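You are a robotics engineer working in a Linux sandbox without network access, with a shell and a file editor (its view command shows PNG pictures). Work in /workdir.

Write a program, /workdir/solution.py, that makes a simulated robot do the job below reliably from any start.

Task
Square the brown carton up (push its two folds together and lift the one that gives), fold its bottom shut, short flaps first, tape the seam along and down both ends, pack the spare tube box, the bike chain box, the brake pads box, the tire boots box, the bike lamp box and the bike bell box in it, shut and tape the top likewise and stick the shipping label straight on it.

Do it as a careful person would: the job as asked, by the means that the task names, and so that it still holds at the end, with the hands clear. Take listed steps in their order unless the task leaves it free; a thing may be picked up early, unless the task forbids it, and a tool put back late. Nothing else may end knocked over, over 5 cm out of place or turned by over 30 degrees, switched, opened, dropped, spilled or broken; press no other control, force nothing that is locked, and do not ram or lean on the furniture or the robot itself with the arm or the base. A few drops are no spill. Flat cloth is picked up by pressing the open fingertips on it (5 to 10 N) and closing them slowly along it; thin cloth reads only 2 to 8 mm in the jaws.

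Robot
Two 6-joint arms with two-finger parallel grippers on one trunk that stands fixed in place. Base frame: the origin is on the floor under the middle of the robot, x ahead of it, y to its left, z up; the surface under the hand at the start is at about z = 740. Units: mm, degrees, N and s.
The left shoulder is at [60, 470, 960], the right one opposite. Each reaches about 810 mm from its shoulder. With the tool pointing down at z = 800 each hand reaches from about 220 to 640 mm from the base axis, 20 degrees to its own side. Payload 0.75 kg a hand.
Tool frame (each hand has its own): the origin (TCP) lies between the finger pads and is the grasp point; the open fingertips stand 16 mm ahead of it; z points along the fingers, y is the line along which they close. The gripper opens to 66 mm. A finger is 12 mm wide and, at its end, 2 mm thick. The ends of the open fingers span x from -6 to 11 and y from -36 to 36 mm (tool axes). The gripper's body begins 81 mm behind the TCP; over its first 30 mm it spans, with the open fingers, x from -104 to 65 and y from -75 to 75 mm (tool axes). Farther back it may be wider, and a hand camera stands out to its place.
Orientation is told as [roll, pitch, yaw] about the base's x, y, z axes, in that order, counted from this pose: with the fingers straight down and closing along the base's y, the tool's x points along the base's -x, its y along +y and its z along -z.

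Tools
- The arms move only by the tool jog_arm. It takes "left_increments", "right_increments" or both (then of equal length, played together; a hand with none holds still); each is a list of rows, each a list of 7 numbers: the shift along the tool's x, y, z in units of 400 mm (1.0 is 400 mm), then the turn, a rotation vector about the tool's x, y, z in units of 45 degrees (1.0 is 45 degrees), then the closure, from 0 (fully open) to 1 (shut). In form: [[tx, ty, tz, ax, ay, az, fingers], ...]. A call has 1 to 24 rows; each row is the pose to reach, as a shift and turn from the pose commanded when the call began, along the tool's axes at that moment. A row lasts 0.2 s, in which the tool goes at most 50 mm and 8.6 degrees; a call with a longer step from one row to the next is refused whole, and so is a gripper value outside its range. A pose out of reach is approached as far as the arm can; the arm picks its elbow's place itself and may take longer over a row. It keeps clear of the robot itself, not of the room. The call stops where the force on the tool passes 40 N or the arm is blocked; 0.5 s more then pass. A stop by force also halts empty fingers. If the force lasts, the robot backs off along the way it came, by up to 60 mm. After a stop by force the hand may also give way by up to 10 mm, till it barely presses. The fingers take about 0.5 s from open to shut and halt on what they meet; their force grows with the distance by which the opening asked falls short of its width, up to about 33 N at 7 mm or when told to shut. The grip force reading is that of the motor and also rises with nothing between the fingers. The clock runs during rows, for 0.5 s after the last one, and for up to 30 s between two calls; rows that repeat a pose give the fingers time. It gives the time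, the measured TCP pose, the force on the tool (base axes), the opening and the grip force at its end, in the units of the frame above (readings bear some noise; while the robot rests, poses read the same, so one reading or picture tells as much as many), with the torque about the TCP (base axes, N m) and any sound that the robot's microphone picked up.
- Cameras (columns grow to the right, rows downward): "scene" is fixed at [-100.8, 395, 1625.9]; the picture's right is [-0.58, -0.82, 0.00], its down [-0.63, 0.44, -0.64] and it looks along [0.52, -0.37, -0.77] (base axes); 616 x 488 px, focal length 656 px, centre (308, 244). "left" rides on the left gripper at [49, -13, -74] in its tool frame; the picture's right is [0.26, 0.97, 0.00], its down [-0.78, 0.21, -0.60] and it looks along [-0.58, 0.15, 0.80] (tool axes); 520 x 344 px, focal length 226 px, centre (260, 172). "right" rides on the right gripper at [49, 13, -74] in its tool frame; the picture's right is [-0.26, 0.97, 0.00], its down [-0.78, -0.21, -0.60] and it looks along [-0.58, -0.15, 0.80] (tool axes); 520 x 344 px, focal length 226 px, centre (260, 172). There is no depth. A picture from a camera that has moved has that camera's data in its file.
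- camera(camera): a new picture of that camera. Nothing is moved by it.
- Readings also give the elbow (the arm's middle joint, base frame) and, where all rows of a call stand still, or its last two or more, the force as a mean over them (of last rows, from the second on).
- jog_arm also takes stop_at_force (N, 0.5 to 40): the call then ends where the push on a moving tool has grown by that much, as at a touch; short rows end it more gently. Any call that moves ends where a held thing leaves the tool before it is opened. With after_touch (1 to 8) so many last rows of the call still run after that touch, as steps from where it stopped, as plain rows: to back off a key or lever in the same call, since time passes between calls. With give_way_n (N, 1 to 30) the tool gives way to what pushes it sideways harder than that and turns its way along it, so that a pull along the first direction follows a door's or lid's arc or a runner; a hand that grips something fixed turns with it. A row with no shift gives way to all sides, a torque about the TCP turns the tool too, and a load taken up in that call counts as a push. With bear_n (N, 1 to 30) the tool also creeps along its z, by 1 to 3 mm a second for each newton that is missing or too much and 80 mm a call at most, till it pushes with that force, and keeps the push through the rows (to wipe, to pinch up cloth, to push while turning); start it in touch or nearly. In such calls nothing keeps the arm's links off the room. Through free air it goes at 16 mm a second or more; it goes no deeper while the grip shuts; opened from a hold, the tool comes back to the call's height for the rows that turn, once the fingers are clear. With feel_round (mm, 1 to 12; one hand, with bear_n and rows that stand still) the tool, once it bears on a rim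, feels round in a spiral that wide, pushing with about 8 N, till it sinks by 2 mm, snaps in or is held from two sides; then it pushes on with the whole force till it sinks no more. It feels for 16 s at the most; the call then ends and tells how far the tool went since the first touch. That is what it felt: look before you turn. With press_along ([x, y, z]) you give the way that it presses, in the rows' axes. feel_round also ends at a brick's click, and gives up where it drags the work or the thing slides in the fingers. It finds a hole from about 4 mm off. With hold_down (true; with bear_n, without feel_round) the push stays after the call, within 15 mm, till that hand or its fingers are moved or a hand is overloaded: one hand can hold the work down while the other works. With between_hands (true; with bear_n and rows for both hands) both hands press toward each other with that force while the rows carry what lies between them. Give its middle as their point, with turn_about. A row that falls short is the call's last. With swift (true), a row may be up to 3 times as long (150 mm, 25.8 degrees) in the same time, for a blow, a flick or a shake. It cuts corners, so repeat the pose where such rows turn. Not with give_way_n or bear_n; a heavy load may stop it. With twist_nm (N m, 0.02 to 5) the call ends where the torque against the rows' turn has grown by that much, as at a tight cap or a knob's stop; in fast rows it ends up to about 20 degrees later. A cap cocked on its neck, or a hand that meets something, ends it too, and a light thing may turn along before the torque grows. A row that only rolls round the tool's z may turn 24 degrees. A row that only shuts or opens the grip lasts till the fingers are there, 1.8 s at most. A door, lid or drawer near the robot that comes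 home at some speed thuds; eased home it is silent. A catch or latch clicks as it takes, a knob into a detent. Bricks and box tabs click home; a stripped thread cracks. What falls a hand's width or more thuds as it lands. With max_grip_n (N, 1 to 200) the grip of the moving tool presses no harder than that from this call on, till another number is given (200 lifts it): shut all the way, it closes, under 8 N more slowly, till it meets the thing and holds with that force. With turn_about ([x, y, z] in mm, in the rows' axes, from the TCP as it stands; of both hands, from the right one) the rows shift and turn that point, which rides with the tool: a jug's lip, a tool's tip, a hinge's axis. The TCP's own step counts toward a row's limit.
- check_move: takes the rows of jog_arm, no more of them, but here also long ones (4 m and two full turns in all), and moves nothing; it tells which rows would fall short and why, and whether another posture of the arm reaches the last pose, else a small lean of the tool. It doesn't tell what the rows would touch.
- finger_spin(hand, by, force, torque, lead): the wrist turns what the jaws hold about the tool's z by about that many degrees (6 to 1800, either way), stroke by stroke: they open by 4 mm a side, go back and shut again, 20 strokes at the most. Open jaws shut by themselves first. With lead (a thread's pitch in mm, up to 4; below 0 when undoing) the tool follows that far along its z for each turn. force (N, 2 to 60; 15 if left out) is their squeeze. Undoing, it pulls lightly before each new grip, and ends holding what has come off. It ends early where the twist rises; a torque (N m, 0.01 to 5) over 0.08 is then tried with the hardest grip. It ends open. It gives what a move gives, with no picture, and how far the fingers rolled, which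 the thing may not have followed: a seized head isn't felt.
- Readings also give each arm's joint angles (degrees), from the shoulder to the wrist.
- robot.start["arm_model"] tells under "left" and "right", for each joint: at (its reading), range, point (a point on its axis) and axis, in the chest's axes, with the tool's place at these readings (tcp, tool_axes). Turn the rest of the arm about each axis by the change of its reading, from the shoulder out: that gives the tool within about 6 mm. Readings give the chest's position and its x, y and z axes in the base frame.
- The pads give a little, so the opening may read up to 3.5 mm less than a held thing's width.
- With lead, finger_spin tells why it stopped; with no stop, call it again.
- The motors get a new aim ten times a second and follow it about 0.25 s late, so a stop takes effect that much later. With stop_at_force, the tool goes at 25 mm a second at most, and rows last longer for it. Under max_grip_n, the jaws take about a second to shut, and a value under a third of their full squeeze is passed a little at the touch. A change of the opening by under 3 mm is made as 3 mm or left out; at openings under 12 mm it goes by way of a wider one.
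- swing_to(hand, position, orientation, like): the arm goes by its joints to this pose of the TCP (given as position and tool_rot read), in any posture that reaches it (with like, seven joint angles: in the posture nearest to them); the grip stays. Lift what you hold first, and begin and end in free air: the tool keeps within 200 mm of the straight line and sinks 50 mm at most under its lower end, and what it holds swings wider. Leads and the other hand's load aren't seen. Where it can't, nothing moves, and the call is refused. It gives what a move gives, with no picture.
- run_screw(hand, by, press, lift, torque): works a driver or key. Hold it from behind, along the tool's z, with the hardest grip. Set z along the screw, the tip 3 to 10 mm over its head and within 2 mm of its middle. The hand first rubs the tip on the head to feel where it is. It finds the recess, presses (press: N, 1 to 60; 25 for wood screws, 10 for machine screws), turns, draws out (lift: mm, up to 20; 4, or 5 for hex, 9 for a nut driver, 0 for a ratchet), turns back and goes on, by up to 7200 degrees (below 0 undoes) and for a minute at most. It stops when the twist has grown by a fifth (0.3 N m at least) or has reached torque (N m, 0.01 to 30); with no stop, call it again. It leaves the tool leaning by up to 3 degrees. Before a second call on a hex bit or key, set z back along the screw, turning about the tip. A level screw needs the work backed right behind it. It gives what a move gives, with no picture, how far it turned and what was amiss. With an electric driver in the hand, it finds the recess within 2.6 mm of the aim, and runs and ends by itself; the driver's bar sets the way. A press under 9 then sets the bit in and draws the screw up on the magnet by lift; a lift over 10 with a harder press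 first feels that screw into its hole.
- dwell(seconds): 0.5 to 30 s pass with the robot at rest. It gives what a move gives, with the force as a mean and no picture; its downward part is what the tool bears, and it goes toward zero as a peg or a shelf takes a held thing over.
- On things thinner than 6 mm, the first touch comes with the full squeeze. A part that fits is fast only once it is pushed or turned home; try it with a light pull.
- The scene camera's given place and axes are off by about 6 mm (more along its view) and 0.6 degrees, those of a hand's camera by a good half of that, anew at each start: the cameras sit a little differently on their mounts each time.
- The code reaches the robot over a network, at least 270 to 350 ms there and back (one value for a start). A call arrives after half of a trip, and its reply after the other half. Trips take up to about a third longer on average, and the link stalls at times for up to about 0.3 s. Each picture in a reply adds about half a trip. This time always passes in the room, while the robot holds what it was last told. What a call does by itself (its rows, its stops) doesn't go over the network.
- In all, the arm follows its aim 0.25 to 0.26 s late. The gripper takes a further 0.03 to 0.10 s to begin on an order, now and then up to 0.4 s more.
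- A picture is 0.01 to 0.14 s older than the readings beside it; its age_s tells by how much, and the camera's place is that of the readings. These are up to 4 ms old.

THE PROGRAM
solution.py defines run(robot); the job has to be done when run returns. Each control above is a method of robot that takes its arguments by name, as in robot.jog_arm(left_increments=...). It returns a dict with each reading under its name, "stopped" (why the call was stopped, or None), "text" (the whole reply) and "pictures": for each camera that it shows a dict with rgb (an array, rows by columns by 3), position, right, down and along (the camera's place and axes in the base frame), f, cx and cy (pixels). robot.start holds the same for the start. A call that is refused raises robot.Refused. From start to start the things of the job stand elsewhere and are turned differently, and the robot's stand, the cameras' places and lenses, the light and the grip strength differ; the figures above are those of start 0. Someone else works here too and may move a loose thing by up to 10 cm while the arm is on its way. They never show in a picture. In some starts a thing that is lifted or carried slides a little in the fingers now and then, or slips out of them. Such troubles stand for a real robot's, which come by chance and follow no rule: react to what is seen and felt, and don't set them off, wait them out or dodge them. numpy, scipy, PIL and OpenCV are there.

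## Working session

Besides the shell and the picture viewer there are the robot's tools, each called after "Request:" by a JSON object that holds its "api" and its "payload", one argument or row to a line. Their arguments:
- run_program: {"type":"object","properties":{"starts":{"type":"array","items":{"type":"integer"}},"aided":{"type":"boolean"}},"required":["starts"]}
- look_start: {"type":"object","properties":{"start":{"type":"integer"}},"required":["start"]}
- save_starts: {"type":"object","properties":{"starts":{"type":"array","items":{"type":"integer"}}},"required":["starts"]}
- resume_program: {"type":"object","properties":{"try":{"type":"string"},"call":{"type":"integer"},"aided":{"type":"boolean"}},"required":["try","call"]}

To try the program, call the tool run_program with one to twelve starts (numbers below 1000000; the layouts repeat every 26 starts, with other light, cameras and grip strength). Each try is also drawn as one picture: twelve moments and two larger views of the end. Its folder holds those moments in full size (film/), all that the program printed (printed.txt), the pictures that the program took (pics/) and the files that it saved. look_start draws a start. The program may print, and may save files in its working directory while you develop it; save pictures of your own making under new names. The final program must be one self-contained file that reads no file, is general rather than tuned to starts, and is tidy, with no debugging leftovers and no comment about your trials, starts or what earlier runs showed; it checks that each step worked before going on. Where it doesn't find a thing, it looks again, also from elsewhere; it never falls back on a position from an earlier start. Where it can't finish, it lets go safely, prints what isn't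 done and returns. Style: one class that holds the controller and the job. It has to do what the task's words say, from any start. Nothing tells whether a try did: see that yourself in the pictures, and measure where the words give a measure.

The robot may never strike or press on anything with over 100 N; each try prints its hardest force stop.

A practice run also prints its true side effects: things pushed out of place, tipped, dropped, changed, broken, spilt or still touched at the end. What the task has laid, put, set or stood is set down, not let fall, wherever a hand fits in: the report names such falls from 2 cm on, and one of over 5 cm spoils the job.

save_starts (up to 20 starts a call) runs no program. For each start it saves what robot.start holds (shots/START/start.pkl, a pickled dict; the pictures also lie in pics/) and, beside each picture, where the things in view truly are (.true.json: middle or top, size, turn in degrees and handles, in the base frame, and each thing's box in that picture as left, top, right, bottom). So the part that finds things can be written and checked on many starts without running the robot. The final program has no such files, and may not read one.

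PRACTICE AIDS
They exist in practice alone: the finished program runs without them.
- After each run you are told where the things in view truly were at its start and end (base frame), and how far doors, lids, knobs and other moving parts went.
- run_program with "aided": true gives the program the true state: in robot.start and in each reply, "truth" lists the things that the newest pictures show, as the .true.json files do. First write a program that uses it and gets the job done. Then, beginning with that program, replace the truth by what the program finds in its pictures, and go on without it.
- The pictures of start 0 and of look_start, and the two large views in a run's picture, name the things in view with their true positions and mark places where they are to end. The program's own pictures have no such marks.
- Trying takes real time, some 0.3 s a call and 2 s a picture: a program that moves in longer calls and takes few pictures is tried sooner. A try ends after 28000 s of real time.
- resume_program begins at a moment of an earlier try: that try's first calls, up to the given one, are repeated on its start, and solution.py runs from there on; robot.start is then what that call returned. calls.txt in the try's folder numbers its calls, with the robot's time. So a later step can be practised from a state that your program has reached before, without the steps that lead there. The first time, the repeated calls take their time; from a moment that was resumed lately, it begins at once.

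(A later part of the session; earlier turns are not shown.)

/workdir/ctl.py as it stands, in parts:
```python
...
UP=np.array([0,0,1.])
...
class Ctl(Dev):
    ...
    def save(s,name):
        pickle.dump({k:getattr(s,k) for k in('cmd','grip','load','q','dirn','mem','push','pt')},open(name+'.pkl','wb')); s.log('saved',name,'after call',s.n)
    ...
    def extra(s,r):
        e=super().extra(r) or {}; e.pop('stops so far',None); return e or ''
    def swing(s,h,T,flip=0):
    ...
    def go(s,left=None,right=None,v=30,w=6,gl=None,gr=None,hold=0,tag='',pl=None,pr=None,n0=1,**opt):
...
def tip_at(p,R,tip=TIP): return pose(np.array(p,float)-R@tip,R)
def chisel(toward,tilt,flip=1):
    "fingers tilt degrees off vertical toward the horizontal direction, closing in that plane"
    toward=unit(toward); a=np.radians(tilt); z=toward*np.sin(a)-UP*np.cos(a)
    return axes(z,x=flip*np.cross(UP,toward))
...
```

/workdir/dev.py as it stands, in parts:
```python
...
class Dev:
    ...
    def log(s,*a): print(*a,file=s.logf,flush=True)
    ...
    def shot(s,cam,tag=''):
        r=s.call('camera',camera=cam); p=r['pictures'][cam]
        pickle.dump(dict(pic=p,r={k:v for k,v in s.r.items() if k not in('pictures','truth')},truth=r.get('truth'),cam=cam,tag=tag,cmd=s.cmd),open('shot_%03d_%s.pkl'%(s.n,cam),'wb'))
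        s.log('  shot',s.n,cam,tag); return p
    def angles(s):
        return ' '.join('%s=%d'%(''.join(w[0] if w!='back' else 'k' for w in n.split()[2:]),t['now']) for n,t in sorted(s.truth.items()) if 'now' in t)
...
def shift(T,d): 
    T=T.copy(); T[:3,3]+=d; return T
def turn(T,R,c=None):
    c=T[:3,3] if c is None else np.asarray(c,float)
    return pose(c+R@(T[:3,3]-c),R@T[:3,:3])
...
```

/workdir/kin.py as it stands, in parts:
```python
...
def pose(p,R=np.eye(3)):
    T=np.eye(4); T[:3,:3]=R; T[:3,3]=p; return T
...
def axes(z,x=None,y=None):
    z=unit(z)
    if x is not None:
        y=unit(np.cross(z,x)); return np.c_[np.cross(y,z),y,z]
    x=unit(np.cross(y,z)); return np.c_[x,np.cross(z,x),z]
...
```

View /workdir/v/b.png

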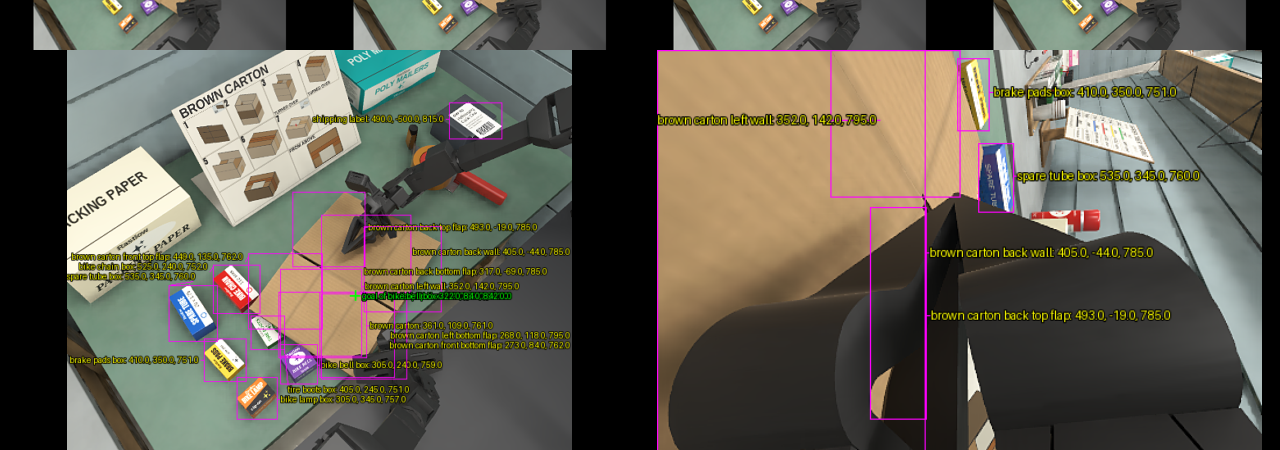

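```bash
cd /workdir
cat >> ctl.py <<'E'
X,Y=np.eye(3)[:2]
def palm(K,n,p,e,t,flip=1,off=0):
    "open fingertips on the wall of carton K with inward normal n at p; e: closing direction; t: lean about e"
    n=K[:3,:3]@n; e=K[:3,:3]@e; a=np.radians(t)
    z=n*np.cos(a)+np.cross(e,n)*np.sin(a)
    return tip_at(K[:3,:3]@np.array(p,float)+K[:3,3]-n*(off+5*abs(np.sin(a))),axes(z,y=e*flip))
def carton(d):
    "carton frame from truth: origin mid walls, Y to left wall, Z to top"
    d.truth={}; d.shot('scene'); g=lambda n:np.array(d.truth['brown carton'+n]['centre']) if 'brown carton'+n in d.truth else None
    d.log('     ',d.angles(),{n:g(n) for n in ('',' left wall',' right wall',' back wall')},d.truth.get('brown carton',{}).get('yaw'),d.truth.get('brown carton',{}).get('tilt'))
E
cat > e_turn.py <<'E'
from ctl import *
def run(robot):
    d=Ctl(robot,state='/workdir/runs/019_start21/off.pkl')
    K0=pose([403.5,-35.5,823],np.c_[-UP,Y,X])
    def G(K,t,off=0): return dict(left=palm(K,-Y,[-25,118,0],UP,t,1,off),right=palm(K,Y,[-25,-118,0],-UP,t,1,off))
    g=G(K0,30,25); d.go(left=shift(g['left'],[0,0,60]),right=shift(g['right'],[0,0,60]),gl=0,gr=0); d.go(**g)
    d.go(**G(K0,30),v=8); d.go(pl=-5*Y,pr=5*Y,n0=3); carton(d)
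    def path(Ks,ts):
        gs=[G(K,t) for K,t in zip(Ks,ts)]; return dict(left=[g['left'] for g in gs],right=[g['right'] for g in gs])
    K1=shift(K0,[-10,0,85]); d.go(**path([K1],[20]),v=15); carton(d)
    A=np.arange(10,91,10)
    d.go(**path([turn(K1,ry(a)) for a in A],20-A*35/90),v=15); carton(d)
    K2=turn(K1,ry(90)); K2[2,3]=871
    d.go(**path([K2],[-15]),v=8); carton(d); d.save('stood')
    d.go(**G(K2,-15,25),pl=0,pr=0,v=8); carton(d); d.save('free')
E
```

```text
(no output)
```

Request:
{"api": "resume_program", "payload": {
  "try": "runs/019_start21",
  "call": 45,
  "aided": true
}}

```text
start 21: the program ran to its end; ended at 119 s after 13 calls; force stops 2, the hardest at 40 N; side effects: none; picture: runs/021_start21/film.png
truly, at the start (base frame, mm): brown carton middle [405.0, 35.0, 742.0], turned -90.0 degrees; spare tube box middle [535.0, 345.0, 760.0], turned -4.0 degrees; brown carton inside top [360.0, 35.0, 823.0], turned -90.0 degrees; bike chain box middle [525.0, 240.0, 752.0], turned 3.0 degrees; brake pads box middle [410.0, 350.0, 751.0], turned 5.0 degrees; tire boots box middle [405.0, 245.0, 751.0], turned -6.0 degrees; bike lamp box middle [305.0, 345.0, 757.0], turned -86.0 degrees; bike bell box middle [305.0, 240.0, 759.0], turned -95.0 degrees; shipping label middle [490.0, -500.0, 815.0], turned -90.0 degrees; brown carton back bottom flap middle [314.0, -125.0, 751.0], turned to 0.0 degrees (shut 90.0, open 0.0); brown carton back wall middle [405.0, -125.0, 751.0], turned to 178.0 degrees (shut 90.0, open 0.0); brown carton front bottom flap middle [314.0, 35.0, 742.0], turned to 0.0 degrees (shut 90.0, open 0.0); brown carton left bottom flap middle [318.0, 70.0, 748.0], turned to 0.0 degrees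 (shut 90.0, open 0.0); brown carton back top flap middle [496.0, -125.0, 751.0], turned to 0.0 degrees (shut 90.0, open 0.0); brown carton left wall middle [405.0, 70.0, 748.0], turned to 2.0 degrees (shut 90.0, open 0.0); brown carton front top flap middle [496.0, 35.0, 742.0], turned to 0.0 degrees (shut 90.0, open 0.0)
truly, at the end (base frame, mm): brown carton middle [403.0, -40.0, 742.0], turned -90.0 degrees; spare tube box middle [535.0, 345.0, 760.0], turned -4.0 degrees; bike chain box middle [525.0, 240.0, 752.0], turned 3.0 degrees; tire boots box middle [406.0, 246.0, 751.0], turned -5.0 degrees; bike lamp box middle [305.0, 345.0, 757.0], turned -86.0 degrees; bike bell box middle [305.0, 240.0, 759.0], turned -95.0 degrees; shipping label middle [490.0, -500.0, 815.0], turned -90.0 degrees; brown carton right wall middle [402.0, -151.0, 824.0], turned to 94.0 degrees (shut 90.0, open 0.0); brown carton right top flap middle [490.0, -152.0, 823.0], turned to -0.0 degrees (shut 90.0, open 0.0); brown carton left wall middle [403.0, 82.0, 823.0], turned to 94.0 degrees (shut 90.0, open 0.0); brown carton right bottom flap middle [315.0, -151.0, 823.0], turned to -0.0 degrees (shut 90.0, open 0.0); brown carton left top flap middle [490.0, 82.0, 823.0], turned to 0.0 degrees (shut 90.0, open 0.0); brown carton back wall middle [403.0, -29.0, 905.0], turned to 86.0 degrees (shut 90.0, open 0.0); brown carton back top flap middle [494.0, -29.0, 905.0], turned to 0.0 degrees (shut 90.0, open 0.0); brown carton left bottom flap middle [316.0, 82.0, 823.0], turned to 0.0 degrees (shut 90.0, open 0.0); brown carton back bottom flap middle [311.0, -29.0, 905.0], turned to 0.0 degrees (shut 90.0, open 0.0)
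truly, parts that move: brown carton back bottom flap turns from 90 (shut) to 0 (open) degrees: 0 at the start, 0 to 0 on the way, 0 at the end; brown carton back wall turns from 90 (shut) to 0 (open) degrees: 178 at the start, 81.8 to 178 on the way, 86 at the end; brown carton front bottom flap turns from 90 (shut) to 0 (open) degrees: 0 at the start, 0 to 0 on the way, 0 at the end; brown carton left bottom flap turns from 90 (shut) to 0 (open) degrees: 0 at the start, 0 to 0 on the way, 0 at the end; brown carton back top flap turns from 90 (shut) to 0 (open) degrees: 0 at the start, 0 to 0 on the way, 0 at the end; brown carton left wall turns from 90 (shut) to 0 (open) degrees: 2 at the start, 2 to 98.2 on the way, 94 at the end; brown carton front top flap turns from 90 (shut) to 0 (open) degrees: 0 at the start, 0 to 0 on the way, 0 at the end; brown carton left top flap turns from 90 (shut) to 0 (open) degrees: 0 at the start, 0 to 0 on the way, 0 at the end
```

```bash
cd /workdir && ./last.sh 5 0.7
```

```text
runs/021_start21
#1    l p[404 109 910] e[ 1 -1 2] F[-2 0 -2] | r p[ 405 -181 907] e[ 2 0 -1] F[-7 -2 2]
#2    l p[404 111 850] e[0 1 2] F[2 0 3] | r p[ 402 -181 848] e[-1 0 1] F[2 0 3]
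#3    l p[404 86 847] e[ 0 1 -1] F[-6 5 3] | r p[ 404 -158 847] e[ 0 -2 -1] F[-6 -5 4]
#4    l p[405 86 846] e[ 1 1 -2] F[-6 10 2] | r p[ 405 -157 847] e[ 1 -1 -1] F[-6 -9 3]
      kbf=0 ktf=0 kw=87 fbf=0 lbf=0 ltf=0 lw=92 rbf=0 rtf=0 rw=92 {'': array([403., -40., 742.]), ' left wall': array([404.,  80., 824.]), ' right wall': array([ 403., -154.,  824.]), ' back wall': array([403., -34., 905.])} -90.0 0
#6    l p[384 77 935] e[-9 -8 2] F[ 8 -5 -5] | r p[ 386 -146 936] e[-7 9 3] F[ 8 4 -4]
      kbf=0 ktf=0 kw=88 lbf=0 ltf=0 lw=91 rbf=0 rtf=0 rw=91 {'': array([403., -40., 742.]), ' left wall': array([403.,  79., 824.]), ' right wall': array([ 402., -155.,  824.]), ' back wall': array([403., -36., 905.])} -90.0 0
#8    l p[428 83 941] e[ 9 -1 32] F[11 -1 13] | r p[ 425 -149 940] e[ 6 6 31] F[ 8 1 17]
      kbf=0 ktf=0 kw=87 lbf=0 ltf=0 lw=92 rbf=0 rtf=0 rw=92 {'': array([403., -40., 742.]), ' left wall': array([403.,  80., 823.]), ' right wall': array([ 402., -154.,  824.]), ' back wall': array([403., -33., 905.])} -90.0 0
#10  STOP stopped in row 4 (right hand): the force on the tool passed its limit at 40 N (the reading {'stopped in row 4 (right hand)': 'the force on the tool passed its limit at 40 N (the readings are from after the stop); the commanded pose is now the measure
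      kbf=0 ktf=0 kw=87 lbf=0 ltf=0 lw=92 rbf=0 rtf=0 rw=92 {'': array([403., -40., 742.]), ' left wall': array([404.,  80., 824.]), ' right wall': array([ 404., -154.,  824.]), ' back wall': array([405., -34., 906.])} -90.0 1
saved stood after call 11
#12  STOP stopped in row 10 (left hand): the force on the tool passed its limit at 40 N (the reading {'stopped in row 10 (left hand)': 'the force on the tool passed its limit at 40 N (the readings are from after the stop); the commanded pose is now the measure
      kbf=0 ktf=0 kw=84 lbf=0 ltf=0 lw=95 rbf=0 rtf=0 rw=95 {'': array([403., -40., 742.]), ' left wall': array([403.,  84., 823.]), ' right wall': array([ 402., -149.,  824.]), ' back wall': array([403., -25., 905.])} -90.0 0
saved free after call 13
```

View /workdir/v/a.png

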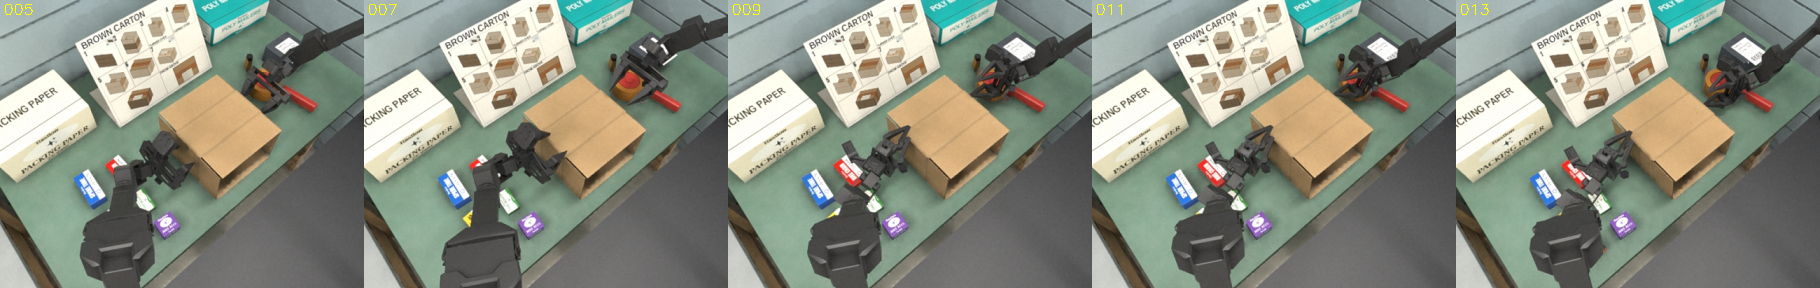

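```bash
cd /workdir && python3 - <<'E'
s=open('ctl.py').read()
s=s.replace("e.pop('stops so far',None); return e or ''","e={k[:30]:str(v)[:90] for k,v in e.items() if not k.startswith('stop')}; return e or ''")
s=s.replace("{n:g(n) for n in ('',' left wall',' right wall',' back wall')}","*['%s%s'%(n[1:2] or 'f',g(n).astype(int)) for n in ('',' left wall',' right wall',' back wall') if g(n) is not None]")
open('ctl.py','w').write(s)
E
cat > e_turn.py <<'E'
from ctl import *
def run(robot):
    d=Ctl(robot,state='/workdir/runs/019_start21/off.pkl')
    K0=pose([403.5,-35.5,823],np.c_[-UP,Y,X])
    def G(K,t,off=0): return dict(left=palm(K,-Y,[-25,118,0],UP,t,1,off),right=palm(K,Y,[-25,-118,0],-UP,t,1,off))
    g=G(K0,30,25); d.go(left=shift(g['left'],[0,0,60]),right=shift(g['right'],[0,0,60]),gl=0,gr=0); d.go(**g)
    for F in (5,8,11,14):
        d.go(**G(K0,30),v=8); d.go(pl=-F*Y,pr=F*Y,n0=3)
        d.go(**G(shift(K0,[0,0,20]),30),v=5); carton(d)
        d.go(**G(K0,30),v=5)
        d.go(**G(K0,30,8),pl=0,pr=0,v=8)
E
```

```text
(no output)
```

Request:
{"api": "resume_program", "payload": {
  "try": "runs/019_start21",
  "call": 45,
  "aided": true
}}

```text
start 21: the program ran to its end; ended at 133 s after 26 calls; force stops 0; side effects: none; picture: runs/022_start21/film.png
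truly, at the start (base frame, mm): brown carton middle [405.0, 35.0, 742.0], turned -90.0 degrees; spare tube box middle [535.0, 345.0, 760.0], turned -4.0 degrees; brown carton inside top [360.0, 35.0, 823.0], turned -90.0 degrees; bike chain box middle [525.0, 240.0, 752.0], turned 3.0 degrees; brake pads box middle [410.0, 350.0, 751.0], turned 5.0 degrees; tire boots box middle [405.0, 245.0, 751.0], turned -6.0 degrees; bike lamp box middle [305.0, 345.0, 757.0], turned -86.0 degrees; bike bell box middle [305.0, 240.0, 759.0], turned -95.0 degrees; shipping label middle [490.0, -500.0, 815.0], turned -90.0 degrees; brown carton back bottom flap middle [314.0, -125.0, 751.0], turned to 0.0 degrees (shut 90.0, open 0.0); brown carton back wall middle [405.0, -125.0, 751.0], turned to 178.0 degrees (shut 90.0, open 0.0); brown carton front bottom flap middle [314.0, 35.0, 742.0], turned to 0.0 degrees (shut 90.0, open 0.0); brown carton left bottom flap middle [318.0, 70.0, 748.0], turned to 0.0 degrees (shut 90.0, open 0.0); brown carton back top flap middle [496.0, -125.0, 751.0], turned to 0.0 degrees (shut 90.0, open 0.0); brown carton left wall middle [405.0, 70.0, 748.0], turned to 2.0 degrees (shut 90.0, open 0.0); brown carton front top flap middle [496.0, 35.0, 742.0], turned to 0.0 degrees (shut 90.0, open 0.0)
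truly, at the end (base frame, mm): brown carton middle [403.0, -38.0, 742.0], turned -90.0 degrees; spare tube box middle [535.0, 345.0, 760.0], turned -4.0 degrees; bike chain box middle [525.0, 240.0, 752.0], turned 3.0 degrees; tire boots box middle [406.0, 246.0, 751.0], turned -5.0 degrees; bike bell box middle [305.0, 240.0, 759.0], turned -95.0 degrees; shipping label middle [490.0, -500.0, 815.0], turned -90.0 degrees; brown carton right wall middle [403.0, -153.0, 824.0], turned to 91.2 degrees (shut 90.0, open 0.0); brown carton left wall middle [404.0, 81.0, 824.0], turned to 91.2 degrees (shut 90.0, open 0.0); brown carton left bottom flap middle [316.0, 81.0, 824.0], turned to 0.0 degrees (shut 90.0, open 0.0); brown carton right bottom flap middle [316.0, -153.0, 824.0], turned to -0.0 degrees (shut 90.0, open 0.0); brown carton right top flap middle [491.0, -153.0, 824.0], turned to -0.0 degrees (shut 90.0, open 0.0); brown carton left top flap middle [491.0, 80.0, 824.0], turned to 0.0 degrees (shut 90.0, open 0.0); brown carton back wall middle [403.0, -34.0, 905.0], turned to 88.8 degrees (shut 90.0, open 0.0); brown carton back bottom flap middle [312.0, -34.0, 905.0], turned to 0.0 degrees (shut 90.0, open 0.0); brown carton back top flap middle [495.0, -35.0, 905.0], turned to 0.0 degrees (shut 90.0, open 0.0); red tape gun middle [439.0, -351.0, 769.0], turned 10.0 degrees
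truly, parts that move: brown carton back bottom flap turns from 90 (shut) to 0 (open) degrees: 0 at the start, 0 to 0 on the way, 0 at the end; brown carton back wall turns from 90 (shut) to 0 (open) degrees: 178 at the start, 86.5 to 178 on the way, 88.8 at the end; brown carton front bottom flap turns from 90 (shut) to 0 (open) degrees: 0 at the start, 0 to 0 on the way, 0 at the end; brown carton left bottom flap turns from 90 (shut) to 0 (open) degrees: 0 at the start, 0 to 0 on the way, 0 at the end; brown carton back top flap turns from 90 (shut) to 0 (open) degrees: 0 at the start, 0 to 0 on the way, 0 at the end; brown carton left wall turns from 90 (shut) to 0 (open) degrees: 2 at the start, 2 to 93.5 on the way, 91.2 at the end; brown carton front top flap turns from 90 (shut) to 0 (open) degrees: 0 at the start, 0 to 0 on the way, 0 at the end; brown carton left top flap turns from 90 (shut) to 0 (open) degrees: 0 at the start, 0 to 0 on the way, 0 at the end
```

```bash
cd /workdir && ./last.sh 5 0.7
```

```text
runs/022_start21
#1    l p[404 109 910] e[ 1 -1 2] F[-2 0 -2] | r p[ 405 -181 907] e[ 2 0 -1] F[-7 -2 2]
#2    l p[405 111 849] e[1 1 1] F[2 0 3] | r p[ 401 -181 848] e[-2 0 0] F[2 0 3]
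#3    l p[404 85 848] e[0 0 0] F[-6 6 3] | r p[ 404 -157 847] e[ 1 -1 -1] F[-5 -5 4]
#4    l p[405 85 846] e[ 2 0 -2] F[-1 8 2] | r p[ 404 -157 846] e[ 1 -1 -2] F[ -6 -10 3]
#5    l p[403 86 866] e[ 0 1 -2] F[ 0 6 -6] | r p[ 405 -157 868] e[ 1 -1 0] F[ 3 -5 -7]
      kbf=0 ktf=0 kw=88 lbf=0 ltf=0 lw=91 rbf=0 rtf=0 rw=91 f[403 -40 742] l[404  80 824] r[ 403 -154  824] b[403 -35 905] -90.0 0
#7    l p[405 86 848] e[2 1 0] F[-2 9 4] | r p[ 405 -157 847] e[ 1 -1 -1] F[-1 -8 4]
#8    l p[401 93 845] e[-3 0 -3] F[ 6 -4 -7] | r p[ 403 -163 846] e[-1 1 -2] F[ 5 3 -4]
#9    l p[404 86 847] e[ 1 1 -1] F[-7 6 3] | r p[ 404 -157 847] e[ 1 -1 -1] F[-7 -6 4]
#10    l p[405 86 845] e[ 1 1 -3] F[-3 14 3] | r p[ 406 -157 846] e[ 2 -1 -2] F[ -5 -13 2]
#11    l p[403 86 864] e[ 0 1 -4] F[ 0 9 -6] | r p[ 404 -157 866] e[ 1 -1 -2] F[ 0 -8 -7]
      kbf=0 ktf=0 kw=88 lbf=0 ltf=0 lw=91 rbf=0 rtf=0 rw=91 f[403 -40 742] l[404  79 824] r[ 403 -154  824] b[403 -35 905] -90.0 0
#13    l p[405 86 847] e[ 1 1 -1] F[-3 11 4] | r p[ 407 -157 849] e[ 4 -1 1] F[ 1 -10 4]
#14    l p[401 92 847] e[-2 -1 -1] F[ 8 -6 -6] | r p[ 402 -164 847] e[-1 0 -1] F[ 5 3 -4]
#15    l p[403 87 847] e[-1 2 -1] F[-6 6 4] | r p[ 404 -157 845] e[ 1 -1 -3] F[-6 -5 2]
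#16    l p[404 86 846] e[ 1 1 -2] F[-8 17 3] | r p[ 404 -157 844] e[ 1 -1 -4] F[ -7 -15 3]
#17    l p[403 86 865] e[-1 1 -3] F[ 1 13 -7] | r p[ 404 -157 866] e[ 0 -1 -2] F[ 1 -12 -7]
      kbf=0 ktf=0 kw=88 lbf=0 ltf=0 lw=91 rbf=0 rtf=0 rw=91 f[403 -39 742] l[404  80 824] r[ 403 -154  824] b[403 -35 905] -90.0 0
#19    l p[405 86 846] e[ 2 1 -2] F[-3 16 4] | r p[ 405 -156 847] e[ 1 0 -1] F[ -3 -15 4]
#20    l p[402 90 848] e[-1 -3 0] F[ 7 -5 -6] | r p[ 402 -162 845] e[-2 2 -3] F[ 6 3 -5]
#21    l p[405 86 848] e[2 1 0] F[-6 6 3] | r p[ 403 -157 845] e[ 0 -1 -3] F[-6 -5 3]
#22    l p[408 85 847] e[ 4 0 -1] F[ 0 17 2] | r p[ 405 -157 845] e[ 1 -1 -3] F[ -3 -18 1]
#23    l p[406 86 867] e[ 2 1 -1] F[ 4 13 -6] | r p[ 404 -157 868] e[1 0 0] F[ 0 -14 -6]
      kbf=0 ktf=0 kw=88 fbf=0 lbf=0 ltf=0 lw=91 rbf=0 rtf=0 rw=91 f[404 -39 742] l[404  80 824] r[ 403 -154  824] b[404 -35 905] -90.0 0
#25    l p[407 86 847] e[ 4 1 -1] F[ 0 16 4] | r p[ 404 -157 846] e[ 1 -1 -2] F[ -5 -20 4]
#26    l p[401 91 847] e[-3 -2 -1] F[ 8 -6 -6] | r p[ 402 -163 846] e[-1 1 -2] F[ 6 2 -6]
```

```bash
cd /workdir && cat > e_turn.py <<'E'
from ctl import *
def run(robot):
    d=Ctl(robot,state='/workdir/runs/019_start21/off.pkl')
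    K0=pose([403.5,-35.5,823],np.c_[-UP,Y,X])
    def A(K,off=0): return dict(left=palm(K,-Y,[-50,118,0],UP,0,1,off),right=palm(K,Y,[-50,-118,0],-UP,0,1,off))
    def B(K,off=0): return dict(left=tip_at(K[:3,3]+[0,120+off,40],chisel(-Y,45,-1)),right=tip_at(K[:3,3]+[0,-120-off,40],chisel(Y,45,1)))
    def C(K,off=0): return dict(left=tip_at(K[:3,3]+[0,123+off,62],chisel(-Y,15,-1)),right=tip_at(K[:3,3]+[0,-123-off,62],chisel(Y,15,1)))
    F=10
    for G,gg in ((A,0),(A,1),(B,1),(C,1)):
        g=G(K0,25); d.go(left=shift(g['left'],[0,0,20]),right=shift(g['right'],[0,0,20]),gl=gg,gr=gg,hold=3); d.go(**G(K0,8))
        d.go(**G(K0),v=4); d.go(pl=-F*Y,pr=F*Y,n0=3)
        d.go(**G(shift(K0,[0,0,12])),v=3); carton(d)
        d.go(**G(K0),v=5)
        d.go(**G(K0,25),pl=0,pr=0,v=8)
E
```

```text
(no output)
```

Request:
{"api": "resume_program", "payload": {
  "try": "runs/019_start21",
  "call": 45,
  "aided": true
}}

```text
start 21: the program ran to its end; ended at 147 s after 32 calls; force stops 0; side effects: none; picture: runs/023_start21/film.png
truly, at the start (base frame, mm): brown carton middle [405.0, 35.0, 742.0], turned -90.0 degrees; spare tube box middle [535.0, 345.0, 760.0], turned -4.0 degrees; brown carton inside top [360.0, 35.0, 823.0], turned -90.0 degrees; bike chain box middle [525.0, 240.0, 752.0], turned 3.0 degrees; brake pads box middle [410.0, 350.0, 751.0], turned 5.0 degrees; tire boots box middle [405.0, 245.0, 751.0], turned -6.0 degrees; bike lamp box middle [305.0, 345.0, 757.0], turned -86.0 degrees; bike bell box middle [305.0, 240.0, 759.0], turned -95.0 degrees; shipping label middle [490.0, -500.0, 815.0], turned -90.0 degrees; brown carton back bottom flap middle [314.0, -125.0, 751.0], turned to 0.0 degrees (shut 90.0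, open 0.0); brown carton back wall middle [405.0, -125.0, 751.0], turned to 178.0 degrees (shut 90.0, open 0.0); brown carton front bottom flap middle [314.0, 35.0, 742.0], turned to 0.0 degrees (shut 90.0, open 0.0); brown carton left bottom flap middle [318.0, 70.0, 748.0], turned to 0.0 degrees (shut 90.0, open 0.0); brown carton back top flap middle [496.0, -125.0, 751.0], turned to 0.0 degrees (shut 90.0, open 0.0); brown carton left wall middle [405.0, 70.0, 748.0], turned to 2.0 degrees (shut 90.0, open 0.0); brown carton front top flap middle [496.0, 35.0, 742.0], turned to 0.0 degrees (shut 90.0, open 0.0)
truly, at the end (base frame, mm): brown carton middle [382.0, -33.0, 742.0], turned -90.0 degrees; spare tube box middle [535.0, 345.0, 760.0], turned -4.0 degrees; bike chain box middle [525.0, 240.0, 752.0], turned 3.0 degrees; brake pads box middle [410.0, 350.0, 751.0], turned 5.0 degrees; tire boots box middle [406.0, 246.0, 751.0], turned -5.0 degrees; shipping label middle [490.0, -500.0, 815.0], turned -90.0 degrees; brown carton left wall middle [382.0, 83.0, 824.0], turned to 89.6 degrees (shut 90.0, open 0.0); brown carton right wall middle [383.0, -151.0, 824.0], turned to 89.6 degrees (shut 90.0, open 0.0); brown carton left top flap middle [469.0, 83.0, 824.0], turned to 0.0 degrees (shut 90.0, open 0.0); brown carton right top flap middle [470.0, -150.0, 823.0], turned to -0.0 degrees (shut 90.0, open 0.0); brown carton left bottom flap middle [295.0, 83.0, 824.0], turned to 0.0 degrees (shut 90.0, open 0.0); brown carton right bottom flap middle [296.0, -151.0, 823.0], turned to -0.0 degrees (shut 90.0, open 0.0); brown carton back wall middle [382.0, -34.0, 905.0], turned to 90.4 degrees (shut 90.0, open 0.0); brown carton back top flap middle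 [474.0, -34.0, 905.0], turned to 0.0 degrees (shut 90.0, open 0.0); brown carton back bottom flap middle [291.0, -35.0, 905.0], turned to 0.0 degrees (shut 90.0, open 0.0); red tape gun middle [439.0, -351.0, 769.0], turned 10.0 degrees
truly, parts that move: brown carton back bottom flap turns from 90 (shut) to 0 (open) degrees: 0 at the start, 0 to 0 on the way, 0 at the end; brown carton back wall turns from 90 (shut) to 0 (open) degrees: 178 at the start, 86.5 to 178 on the way, 90.4 at the end; brown carton front bottom flap turns from 90 (shut) to 0 (open) degrees: 0 at the start, 0 to 0.4 on the way, 0.4 at the end; brown carton left bottom flap turns from 90 (shut) to 0 (open) degrees: 0 at the start, 0 to 0 on the way, 0 at the end; brown carton back top flap turns from 90 (shut) to 0 (open) degrees: 0 at the start, 0 to 0 on the way, 0 at the end; brown carton left wall turns from 90 (shut) to 0 (open) degrees: 2 at the start, 2 to 93.5 on the way, 89.6 at the end; brown carton front top flap turns from 90 (shut) to 0 (open) degrees: 0 at the start, 0 to 0 on the way, 0 at the end; brown carton left top flap turns from 90 (shut) to 0 (open) degrees: 0 at the start, 0 to 0 on the way, 0 at the end
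```

```bash
cd /workdir && ./last.sh 4 1 200,80,520,360 | grep -B2 ' kw\| lw'
```

```text
#4    l p[404 82 872] e[ 1 -1 -1] F[-4 14 2] | r p[ 406 -155 872] e[ 2 -1 -1] F[ -2 -14 4]
#5    l p[402 82 883] e[-1 0 -2] F[ 8 6 -9] | r p[ 404 -154 884] e[ 1 -1 -1] F[ 7 -7 -10]
      kbf=0 ktf=0 kw=90 lbf=0 ltf=0 lw=89 rbf=0 rtf=0 rw=89 f[403 -36 753] l[403  81 835] r[ 402 -153  835] b[403 -36 917] -90.0 0
--
#12    l p[404 82 873] e[0 0 0] F[-2 13 5] | r p[ 406 -154 873] e[2 0 0] F[ -2 -14 4]
#13    l p[402 82 882] e[-2 0 -3] F[ 7 9 -10] | r p[ 403 -154 883] e[ 0 0 -2] F[ 7 -9 -9]
      kbf=0 ktf=0 kw=90 lbf=0 ltf=0 lw=89 rbf=0 rtf=0 rw=89 f[396 -36 752] l[396  81 834] r[ 397 -153  834] b[397 -36 915] -90.0 0
--
#20    l p[405 83 862] e[ 2 -1 -1] F[ 0 10 1] | r p[ 403 -155 862] e[ 0 1 -1] F[ -4 -13 1]
#21    l p[403 84 872] e[-1 0 -3] F[ 2 9 -6] | r p[ 399 -153 872] e[-4 2 -3] F[ 0 -10 -8]
      kbf=0 ktf=0 kw=90 lbf=0 ltf=0 lw=89 rbf=0 rtf=0 rw=89 f[392 -34 752] l[390  82 834] r[ 391 -152  834] b[390 -35 916] -90.0 1
--
#28    l p[403 87 886] e[-1 -1 1] F[-1 12 2] | r p[ 402 -156 885] e[-1 2 0] F[ -5 -13 -1]
#29    l p[401 86 896] e[-3 -1 -1] F[ 5 6 -4] | r p[ 399 -156 894] e[-4 3 -3] F[ -1 -10 -6]
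      kbf=0 ktf=0 kw=90 fbf=0 lbf=0 ltf=0 lw=89 rbf=0 rtf=0 rw=89 f[385 -33 752] l[385  83 835] r[ 386 -151  834] b[386 -35 916] -90.0 0
```

```bash
cd /workdir && cat > e_turn.py <<'E'
from ctl import *
def run(robot):
    d=Ctl(robot,state='/workdir/runs/019_start21/off.pkl')
    K0=pose([403.5,-35.5,823],np.c_[-UP,Y,X])
    F=6
    for t,z,gg in ((30,50,0),(20,50,0),(10,50,0),(-10,65,0),(30,50,1),(45,50,0),(30,25,0)):
        def G(K,off=0): return dict(left=palm(K,-Y,[-z,118,0],UP,t,1,off),right=palm(K,Y,[-z,-118,0],-UP,t,1,off))
        d.go(**G(K0,20),gl=gg,gr=gg,hold=3)
        d.go(**G(K0,2),v=6); d.go(**G(K0),pl=-F*Y,pr=F*Y,n0=3)
        d.go(**G(shift(K0,[0,0,12])),v=3); d.log('==',t,z,gg); carton(d)
        d.go(**G(K0),v=5); d.go(pl=0,pr=0,n0=3)
        d.go(**G(K0,20),v=8)
E
```

```text
(no output)
```

Request:
{"api": "resume_program", "payload": {
  "try": "runs/019_start21",
  "call": 45,
  "aided": true
}}

```text
start 21: the program ran to its end; ended at 180 s after 56 calls; force stops 0; side effects: none; picture: runs/024_start21/film.png
truly, at the start (base frame, mm): brown carton middle [405.0, 35.0, 742.0], turned -90.0 degrees; spare tube box middle [535.0, 345.0, 760.0], turned -4.0 degrees; brown carton inside top [360.0, 35.0, 823.0], turned -90.0 degrees; bike chain box middle [525.0, 240.0, 752.0], turned 3.0 degrees; brake pads box middle [410.0, 350.0, 751.0], turned 5.0 degrees; tire boots box middle [405.0, 245.0, 751.0], turned -6.0 degrees; bike lamp box middle [305.0, 345.0, 757.0], turned -86.0 degrees; bike bell box middle [305.0, 240.0, 759.0], turned -95.0 degrees; shipping label middle [490.0, -500.0, 815.0], turned -90.0 degrees; brown carton back bottom flap middle [314.0, -125.0, 751.0], turned to 0.0 degrees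 (shut 90.0, open 0.0); brown carton back wall middle [405.0, -125.0, 751.0], turned to 178.0 degrees (shut 90.0, open 0.0); brown carton front bottom flap middle [314.0, 35.0, 742.0], turned to 0.0 degrees (shut 90.0, open 0.0); brown carton left bottom flap middle [318.0, 70.0, 748.0], turned to 0.0 degrees (shut 90.0, open 0.0); brown carton back top flap middle [496.0, -125.0, 751.0], turned to 0.0 degrees (shut 90.0, open 0.0); brown carton left wall middle [405.0, 70.0, 748.0], turned to 2.0 degrees (shut 90.0, open 0.0); brown carton front top flap middle [496.0, 35.0, 742.0], turned to 0.0 degrees (shut 90.0, open 0.0)
truly, at the end (base frame, mm): brown carton middle [408.0, -34.0, 742.0], turned -90.0 degrees; spare tube box middle [535.0, 345.0, 760.0], turned -4.0 degrees; bike chain box middle [525.0, 240.0, 752.0], turned 3.0 degrees; tire boots box middle [406.0, 246.0, 751.0], turned -5.0 degrees; bike bell box middle [305.0, 240.0, 759.0], turned -95.0 degrees; shipping label middle [490.0, -500.0, 815.0], turned -90.0 degrees; brown carton left wall middle [409.0, 81.0, 824.0], turned to 88.6 degrees (shut 90.0, open 0.0); brown carton right wall middle [408.0, -152.0, 824.0], turned to 88.6 degrees (shut 90.0, open 0.0); brown carton left bottom flap middle [321.0, 81.0, 824.0], turned to 0.0 degrees (shut 90.0, open 0.0); brown carton right bottom flap middle [320.0, -152.0, 823.0], turned to -0.0 degrees (shut 90.0, open 0.0); brown carton left top flap middle [496.0, 81.0, 824.0], turned to 0.0 degrees (shut 90.0, open 0.0); brown carton right top flap middle [495.0, -153.0, 823.0], turned to -0.0 degrees (shut 90.0, open 0.0); brown carton back wall middle [408.0, -38.0, 905.0], turned to 91.4 degrees (shut 90.0, open 0.0); brown carton back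 bottom flap middle [317.0, -37.0, 905.0], turned to 0.0 degrees (shut 90.0, open 0.0); brown carton back top flap middle [500.0, -38.0, 905.0], turned to 0.0 degrees (shut 90.0, open 0.0); red tape gun middle [439.0, -351.0, 769.0], turned 10.0 degrees
truly, parts that move: brown carton back bottom flap turns from 90 (shut) to 0 (open) degrees: 0 at the start, 0 to 0 on the way, 0 at the end; brown carton back wall turns from 90 (shut) to 0 (open) degrees: 178 at the start, 86.5 to 178 on the way, 91.4 at the end; brown carton front bottom flap turns from 90 (shut) to 0 (open) degrees: 0 at the start, 0 to 0.4 on the way, 0.4 at the end; brown carton left bottom flap turns from 90 (shut) to 0 (open) degrees: 0 at the start, 0 to 0 on the way, 0 at the end; brown carton back top flap turns from 90 (shut) to 0 (open) degrees: 0 at the start, 0 to 0 on the way, 0 at the end; brown carton left wall turns from 90 (shut) to 0 (open) degrees: 2 at the start, 2 to 93.5 on the way, 88.6 at the end; brown carton front top flap turns from 90 (shut) to 0 (open) degrees: 0 at the start, 0 to 0 on the way, 0 at the end; brown carton left top flap turns from 90 (shut) to 0 (open) degrees: 0 at the start, 0 to 0 on the way, 0 at the end
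```

```bash
cd /workdir && ./last.sh 4 1 200,80,520,360 | grep -B1 -A1 '==' | sed 's/ kbf.*rw=[0-9]*//'
```

```text
#4    l p[404 86 883] e[ 1 1 -2] F[ 0 6 -7] | r p[ 404 -157 883] e[ 1 -1 -2] F[-1 -7 -6]
== 30 50 0
      f[404 -40 742] l[404  79 824] r[ 403 -155  824] b[404 -36 905] -90.0 0
--
#12    l p[403 85 882] e[ 0 0 -3] F[ 1 8 -6] | r p[ 405 -156 884] e[ 1 -1 -1] F[ 2 -8 -5]
== 20 50 0
      f[403 -40 742] l[404  79 824] r[ 403 -155  824] b[403 -36 905] -90.0 0
--
#20    l p[405 84 883] e[ 1 1 -2] F[ 7 3 -8] | r p[ 406 -155 884] e[ 2 0 -1] F[ 8 -4 -8]
== 10 50 0
      f[405 -40 753] l[405  80 835] r[ 404 -154  836] b[404 -35 917] -90.0 0
--
#28    l p[404 84 898] e[ 0 0 -2] F[ 5 3 -10] | r p[ 404 -154 899] e[ 1 0 -1] F[ 8 -4 -9]
== -10 65 0
      f[406 -36 753] l[406  81 835] r[ 406 -153  836] b[406 -35 917] -90.0 0
--
#36    l p[404 86 882] e[ 0 1 -2] F[ 0 7 -7] | r p[ 405 -157 883] e[ 1 -1 -2] F[-2 -8 -6]
== 30 50 1
      f[408 -35 742] l[408  81 824] r[ 408 -152  824] b[408 -36 905] -90.0 0
--
#44    l p[405 87 884] e[ 1 1 -1] F[ 3 5 -6] | r p[ 403 -158 883] e[-1 -1 -2] F[-1 -8 -6]
== 45 50 0
      f[408 -34 742] l[409  82 824] r[ 408 -152  824] b[408 -36 905] -90.0 0
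--
#52    l p[404 86 858] e[ 1 1 -2] F[ 0 8 -7] | r p[ 404 -157 856] e[ 0 -1 -4] F[ 0 -7 -6]
== 30 25 0
      f[408 -34 742] l[409  82 824] r[ 408 -152  824] b[408 -36 905] -90.0 0
```

```bash
cd /workdir
cat > e_turn.py <<'E'
from ctl import *
def run(robot):
    d=Ctl(robot,state='/workdir/runs/019_start21/off.pkl')
    K0=pose([403.5,-35.5,823],np.c_[-UP,Y,X])
    def G(K,t,off=0): return dict(left=palm(K,-Y,[-45,118,0],UP,t,1,off),right=palm(K,Y,[-45,-118,0],-UP,t,1,off))
    g=G(K0,5,25); d.go(left=shift(g['left'],[0,0,30]),right=shift(g['right'],[0,0,30]),gl=0,gr=0); d.go(**g)
    d.go(**G(K0,5,2),v=8); d.go(**G(K0,5),pl=-7*Y,pr=7*Y,n0=3)
    def path(Ks,ts):
        gs=[G(K,t) for K,t in zip(Ks,ts)]; return dict(left=[g['left'] for g in gs],right=[g['right'] for g in gs])
    K1=shift(K0,[-10,0,85]); d.go(**path([K1],[0]),v=15); carton(d)
    A=np.arange(10,91,10)
    d.go(**path([turn(K1,ry(a)) for a in A],-A*10/90),v=15); carton(d)
    K2=turn(K1,ry(90)); K2[2,3]=871
    d.go(**path([K2],[-10]),v=8); carton(d); d.save('stood')
    d.go(pl=0,pr=0,n0=3);d.go(**G(K2,-10,25),v=8); carton(d); d.save('free')
E
```

```text
(no output)
```

Request:
{"api": "resume_program", "payload": {
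  "try": "runs/019_start21",
  "call": 45,
  "aided": true
}}

```text
start 21: the program ran to its end; ended at 119 s after 13 calls; force stops 0; side effects: none; picture: runs/025_start21/film.png
truly, at the start (base frame, mm): brown carton middle [405.0, 35.0, 742.0], turned -90.0 degrees; spare tube box middle [535.0, 345.0, 760.0], turned -4.0 degrees; brown carton inside top [360.0, 35.0, 823.0], turned -90.0 degrees; bike chain box middle [525.0, 240.0, 752.0], turned 3.0 degrees; brake pads box middle [410.0, 350.0, 751.0], turned 5.0 degrees; tire boots box middle [405.0, 245.0, 751.0], turned -6.0 degrees; bike lamp box middle [305.0, 345.0, 757.0], turned -86.0 degrees; bike bell box middle [305.0, 240.0, 759.0], turned -95.0 degrees; shipping label middle [490.0, -500.0, 815.0], turned -90.0 degrees; brown carton back bottom flap middle [314.0, -125.0, 751.0], turned to 0.0 degrees (shut 90.0, open 0.0); brown carton back wall middle [405.0, -125.0, 751.0], turned to 178.0 degrees (shut 90.0, open 0.0); brown carton front bottom flap middle [314.0, 35.0, 742.0], turned to 0.0 degrees (shut 90.0, open 0.0); brown carton left bottom flap middle [318.0, 70.0, 748.0], turned to 0.0 degrees (shut 90.0, open 0.0); brown carton back top flap middle [496.0, -125.0, 751.0], turned to 0.0 degrees (shut 90.0, open 0.0); brown carton left wall middle [405.0, 70.0, 748.0], turned to 2.0 degrees (shut 90.0, open 0.0); brown carton front top flap middle [496.0, 35.0, 742.0], turned to 0.0 degrees (shut 90.0, open 0.0)
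truly, at the end (base frame, mm): brown carton middle [376.0, -35.0, 742.0], turned -89.0 degrees; spare tube box middle [535.0, 345.0, 760.0], turned -4.0 degrees; bike chain box middle [525.0, 240.0, 752.0], turned 3.0 degrees; tire boots box middle [406.0, 246.0, 751.0], turned -5.0 degrees; bike lamp box middle [305.0, 345.0, 757.0], turned -86.0 degrees; bike bell box middle [305.0, 240.0, 759.0], turned -95.0 degrees; shipping label middle [490.0, -500.0, 815.0], turned -90.0 degrees; brown carton left top flap middle [462.0, 81.0, 824.0], turned to 1.0 degrees (shut 90.0, open 0.0); brown carton right top flap middle [465.0, -152.0, 823.0], turned to -0.0 degrees (shut 90.0, open 0.0); brown carton right wall middle [378.0, -153.0, 824.0], turned to 88.7 degrees (shut 90.0, open 0.0); brown carton left wall middle [374.0, 80.0, 824.0], turned to 88.7 degrees (shut 90.0, open 0.0); brown carton right bottom flap middle [290.0, -155.0, 823.0], turned to -0.0 degrees (shut 90.0, open 0.0); brown carton back top flap middle [467.0, -37.0, 905.0], turned to 0.0 degrees (shut 90.0, open 0.0); brown carton left bottom flap middle [287.0, 79.0, 824.0], turned to 0.0 degrees (shut 90.0, open 0.0); brown carton back wall middle [376.0, -38.0, 905.0], turned to 91.3 degrees (shut 90.0, open 0.0); red tape gun middle [439.0, -351.0, 769.0], turned 10.0 degrees
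truly, parts that move: brown carton back bottom flap turns from 90 (shut) to 0 (open) degrees: 0 at the start, 0 to 0 on the way, 0 at the end; brown carton back wall turns from 90 (shut) to 0 (open) degrees: 178 at the start, 86.5 to 178 on the way, 91.3 at the end; brown carton front bottom flap turns from 90 (shut) to 0 (open) degrees: 0 at the start, 0 to 0 on the way, 0 at the end; brown carton left bottom flap turns from 90 (shut) to 0 (open) degrees: 0 at the start, 0 to 0 on the way, 0 at the end; brown carton back top flap turns from 90 (shut) to 0 (open) degrees: 0 at the start, 0 to 0 on the way, 0 at the end; brown carton left wall turns from 90 (shut) to 0 (open) degrees: 2 at the start, 2 to 93.5 on the way, 88.7 at the end; brown carton front top flap turns from 90 (shut) to 0 (open) degrees: 0 at the start, 0 to 6 on the way, 6 at the end; brown carton left top flap turns from 90 (shut) to 0 (open) degrees: 0 at the start, 0 to 1 on the way, 1 at the end
```

```bash
cd /workdir && ./last.sh 4 0.8
```

```text
runs/025_start21
#1    l p[403 108 897] e[-1 0 -1] F[-5 2 5] | r p[ 404 -178 897] e[ 0 1 -1] F[-6 -2 4]
#2    l p[403 108 869] e[-1 0 1] F[-5 2 5] | r p[ 403 -179 867] e[-1 0 -1] F[-6 -2 5]
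#3    l p[403 84 868] e[ 0 -1 0] F[-5 3 4] | r p[ 404 -155 866] e[ 0 1 -2] F[-3 -2 4]
#4    l p[403 83 868] e[0 0 0] F[-6 12 3] | r p[ 405 -155 867] e[ 1 -1 -1] F[ -4 -12 4]
#5    l p[392 83 952] e[-1 0 -1] F[ 9 2 -7] | r p[ 394 -153 953] e[1 1 0] F[ 8 -4 -7]
      kbf=0 ktf=0 kw=90 lbf=0 ltf=0 lw=89 rbf=0 rtf=0 rw=89 f[394 -35 827] l[394  82 907] r[ 393 -152  911] b[393 -35 991] -90.0 1
#7    l p[440 84 913] e[1 0 5] F[2 8 7] | r p[ 440 -155 910] e[1 0 2] F[ 2 -8 6]
      kbf=0 ktf=0 kw=90 lbf=0 ltf=0 lw=89 rbf=0 rtf=0 rw=89 f[347 -36 796] l[385  81 868] r[ 387 -153  868] b[425 -36 940] -89.0 28
#9    l p[439 84 876] e[1 1 5] F[-6 12 9] | r p[ 441 -155 875] e[ 2 -1 3] F[ -7 -12 8]
      ktf=0 kw=90 ftf=6 lbf=0 ltf=0 lw=89 rbf=0 rtf=0 rw=89 f[344 -35 786] l[377  81 861] r[ 377 -153  861] b[409 -37 936] -90.0 23
saved stood after call 10
#11    l p[439 84 873] e[1 1 2] F[-3 3 4] | r p[ 441 -155 872] e[ 2 -1 1] F[-4 -2 4]
#12    l p[438 109 870] e[ 0 0 -1] F[ 6 -3 -8] | r p[ 438 -179 869] e[ 0 0 -2] F[ 6 2 -8]
      ktf=0 kw=91 lbf=0 ltf=1 lw=88 rbf=0 rtf=0 rw=88 f[376 -35 742] l[374  80 824] r[ 378 -153  824] b[376 -38 905] -89.0 0
saved free after call 13
```

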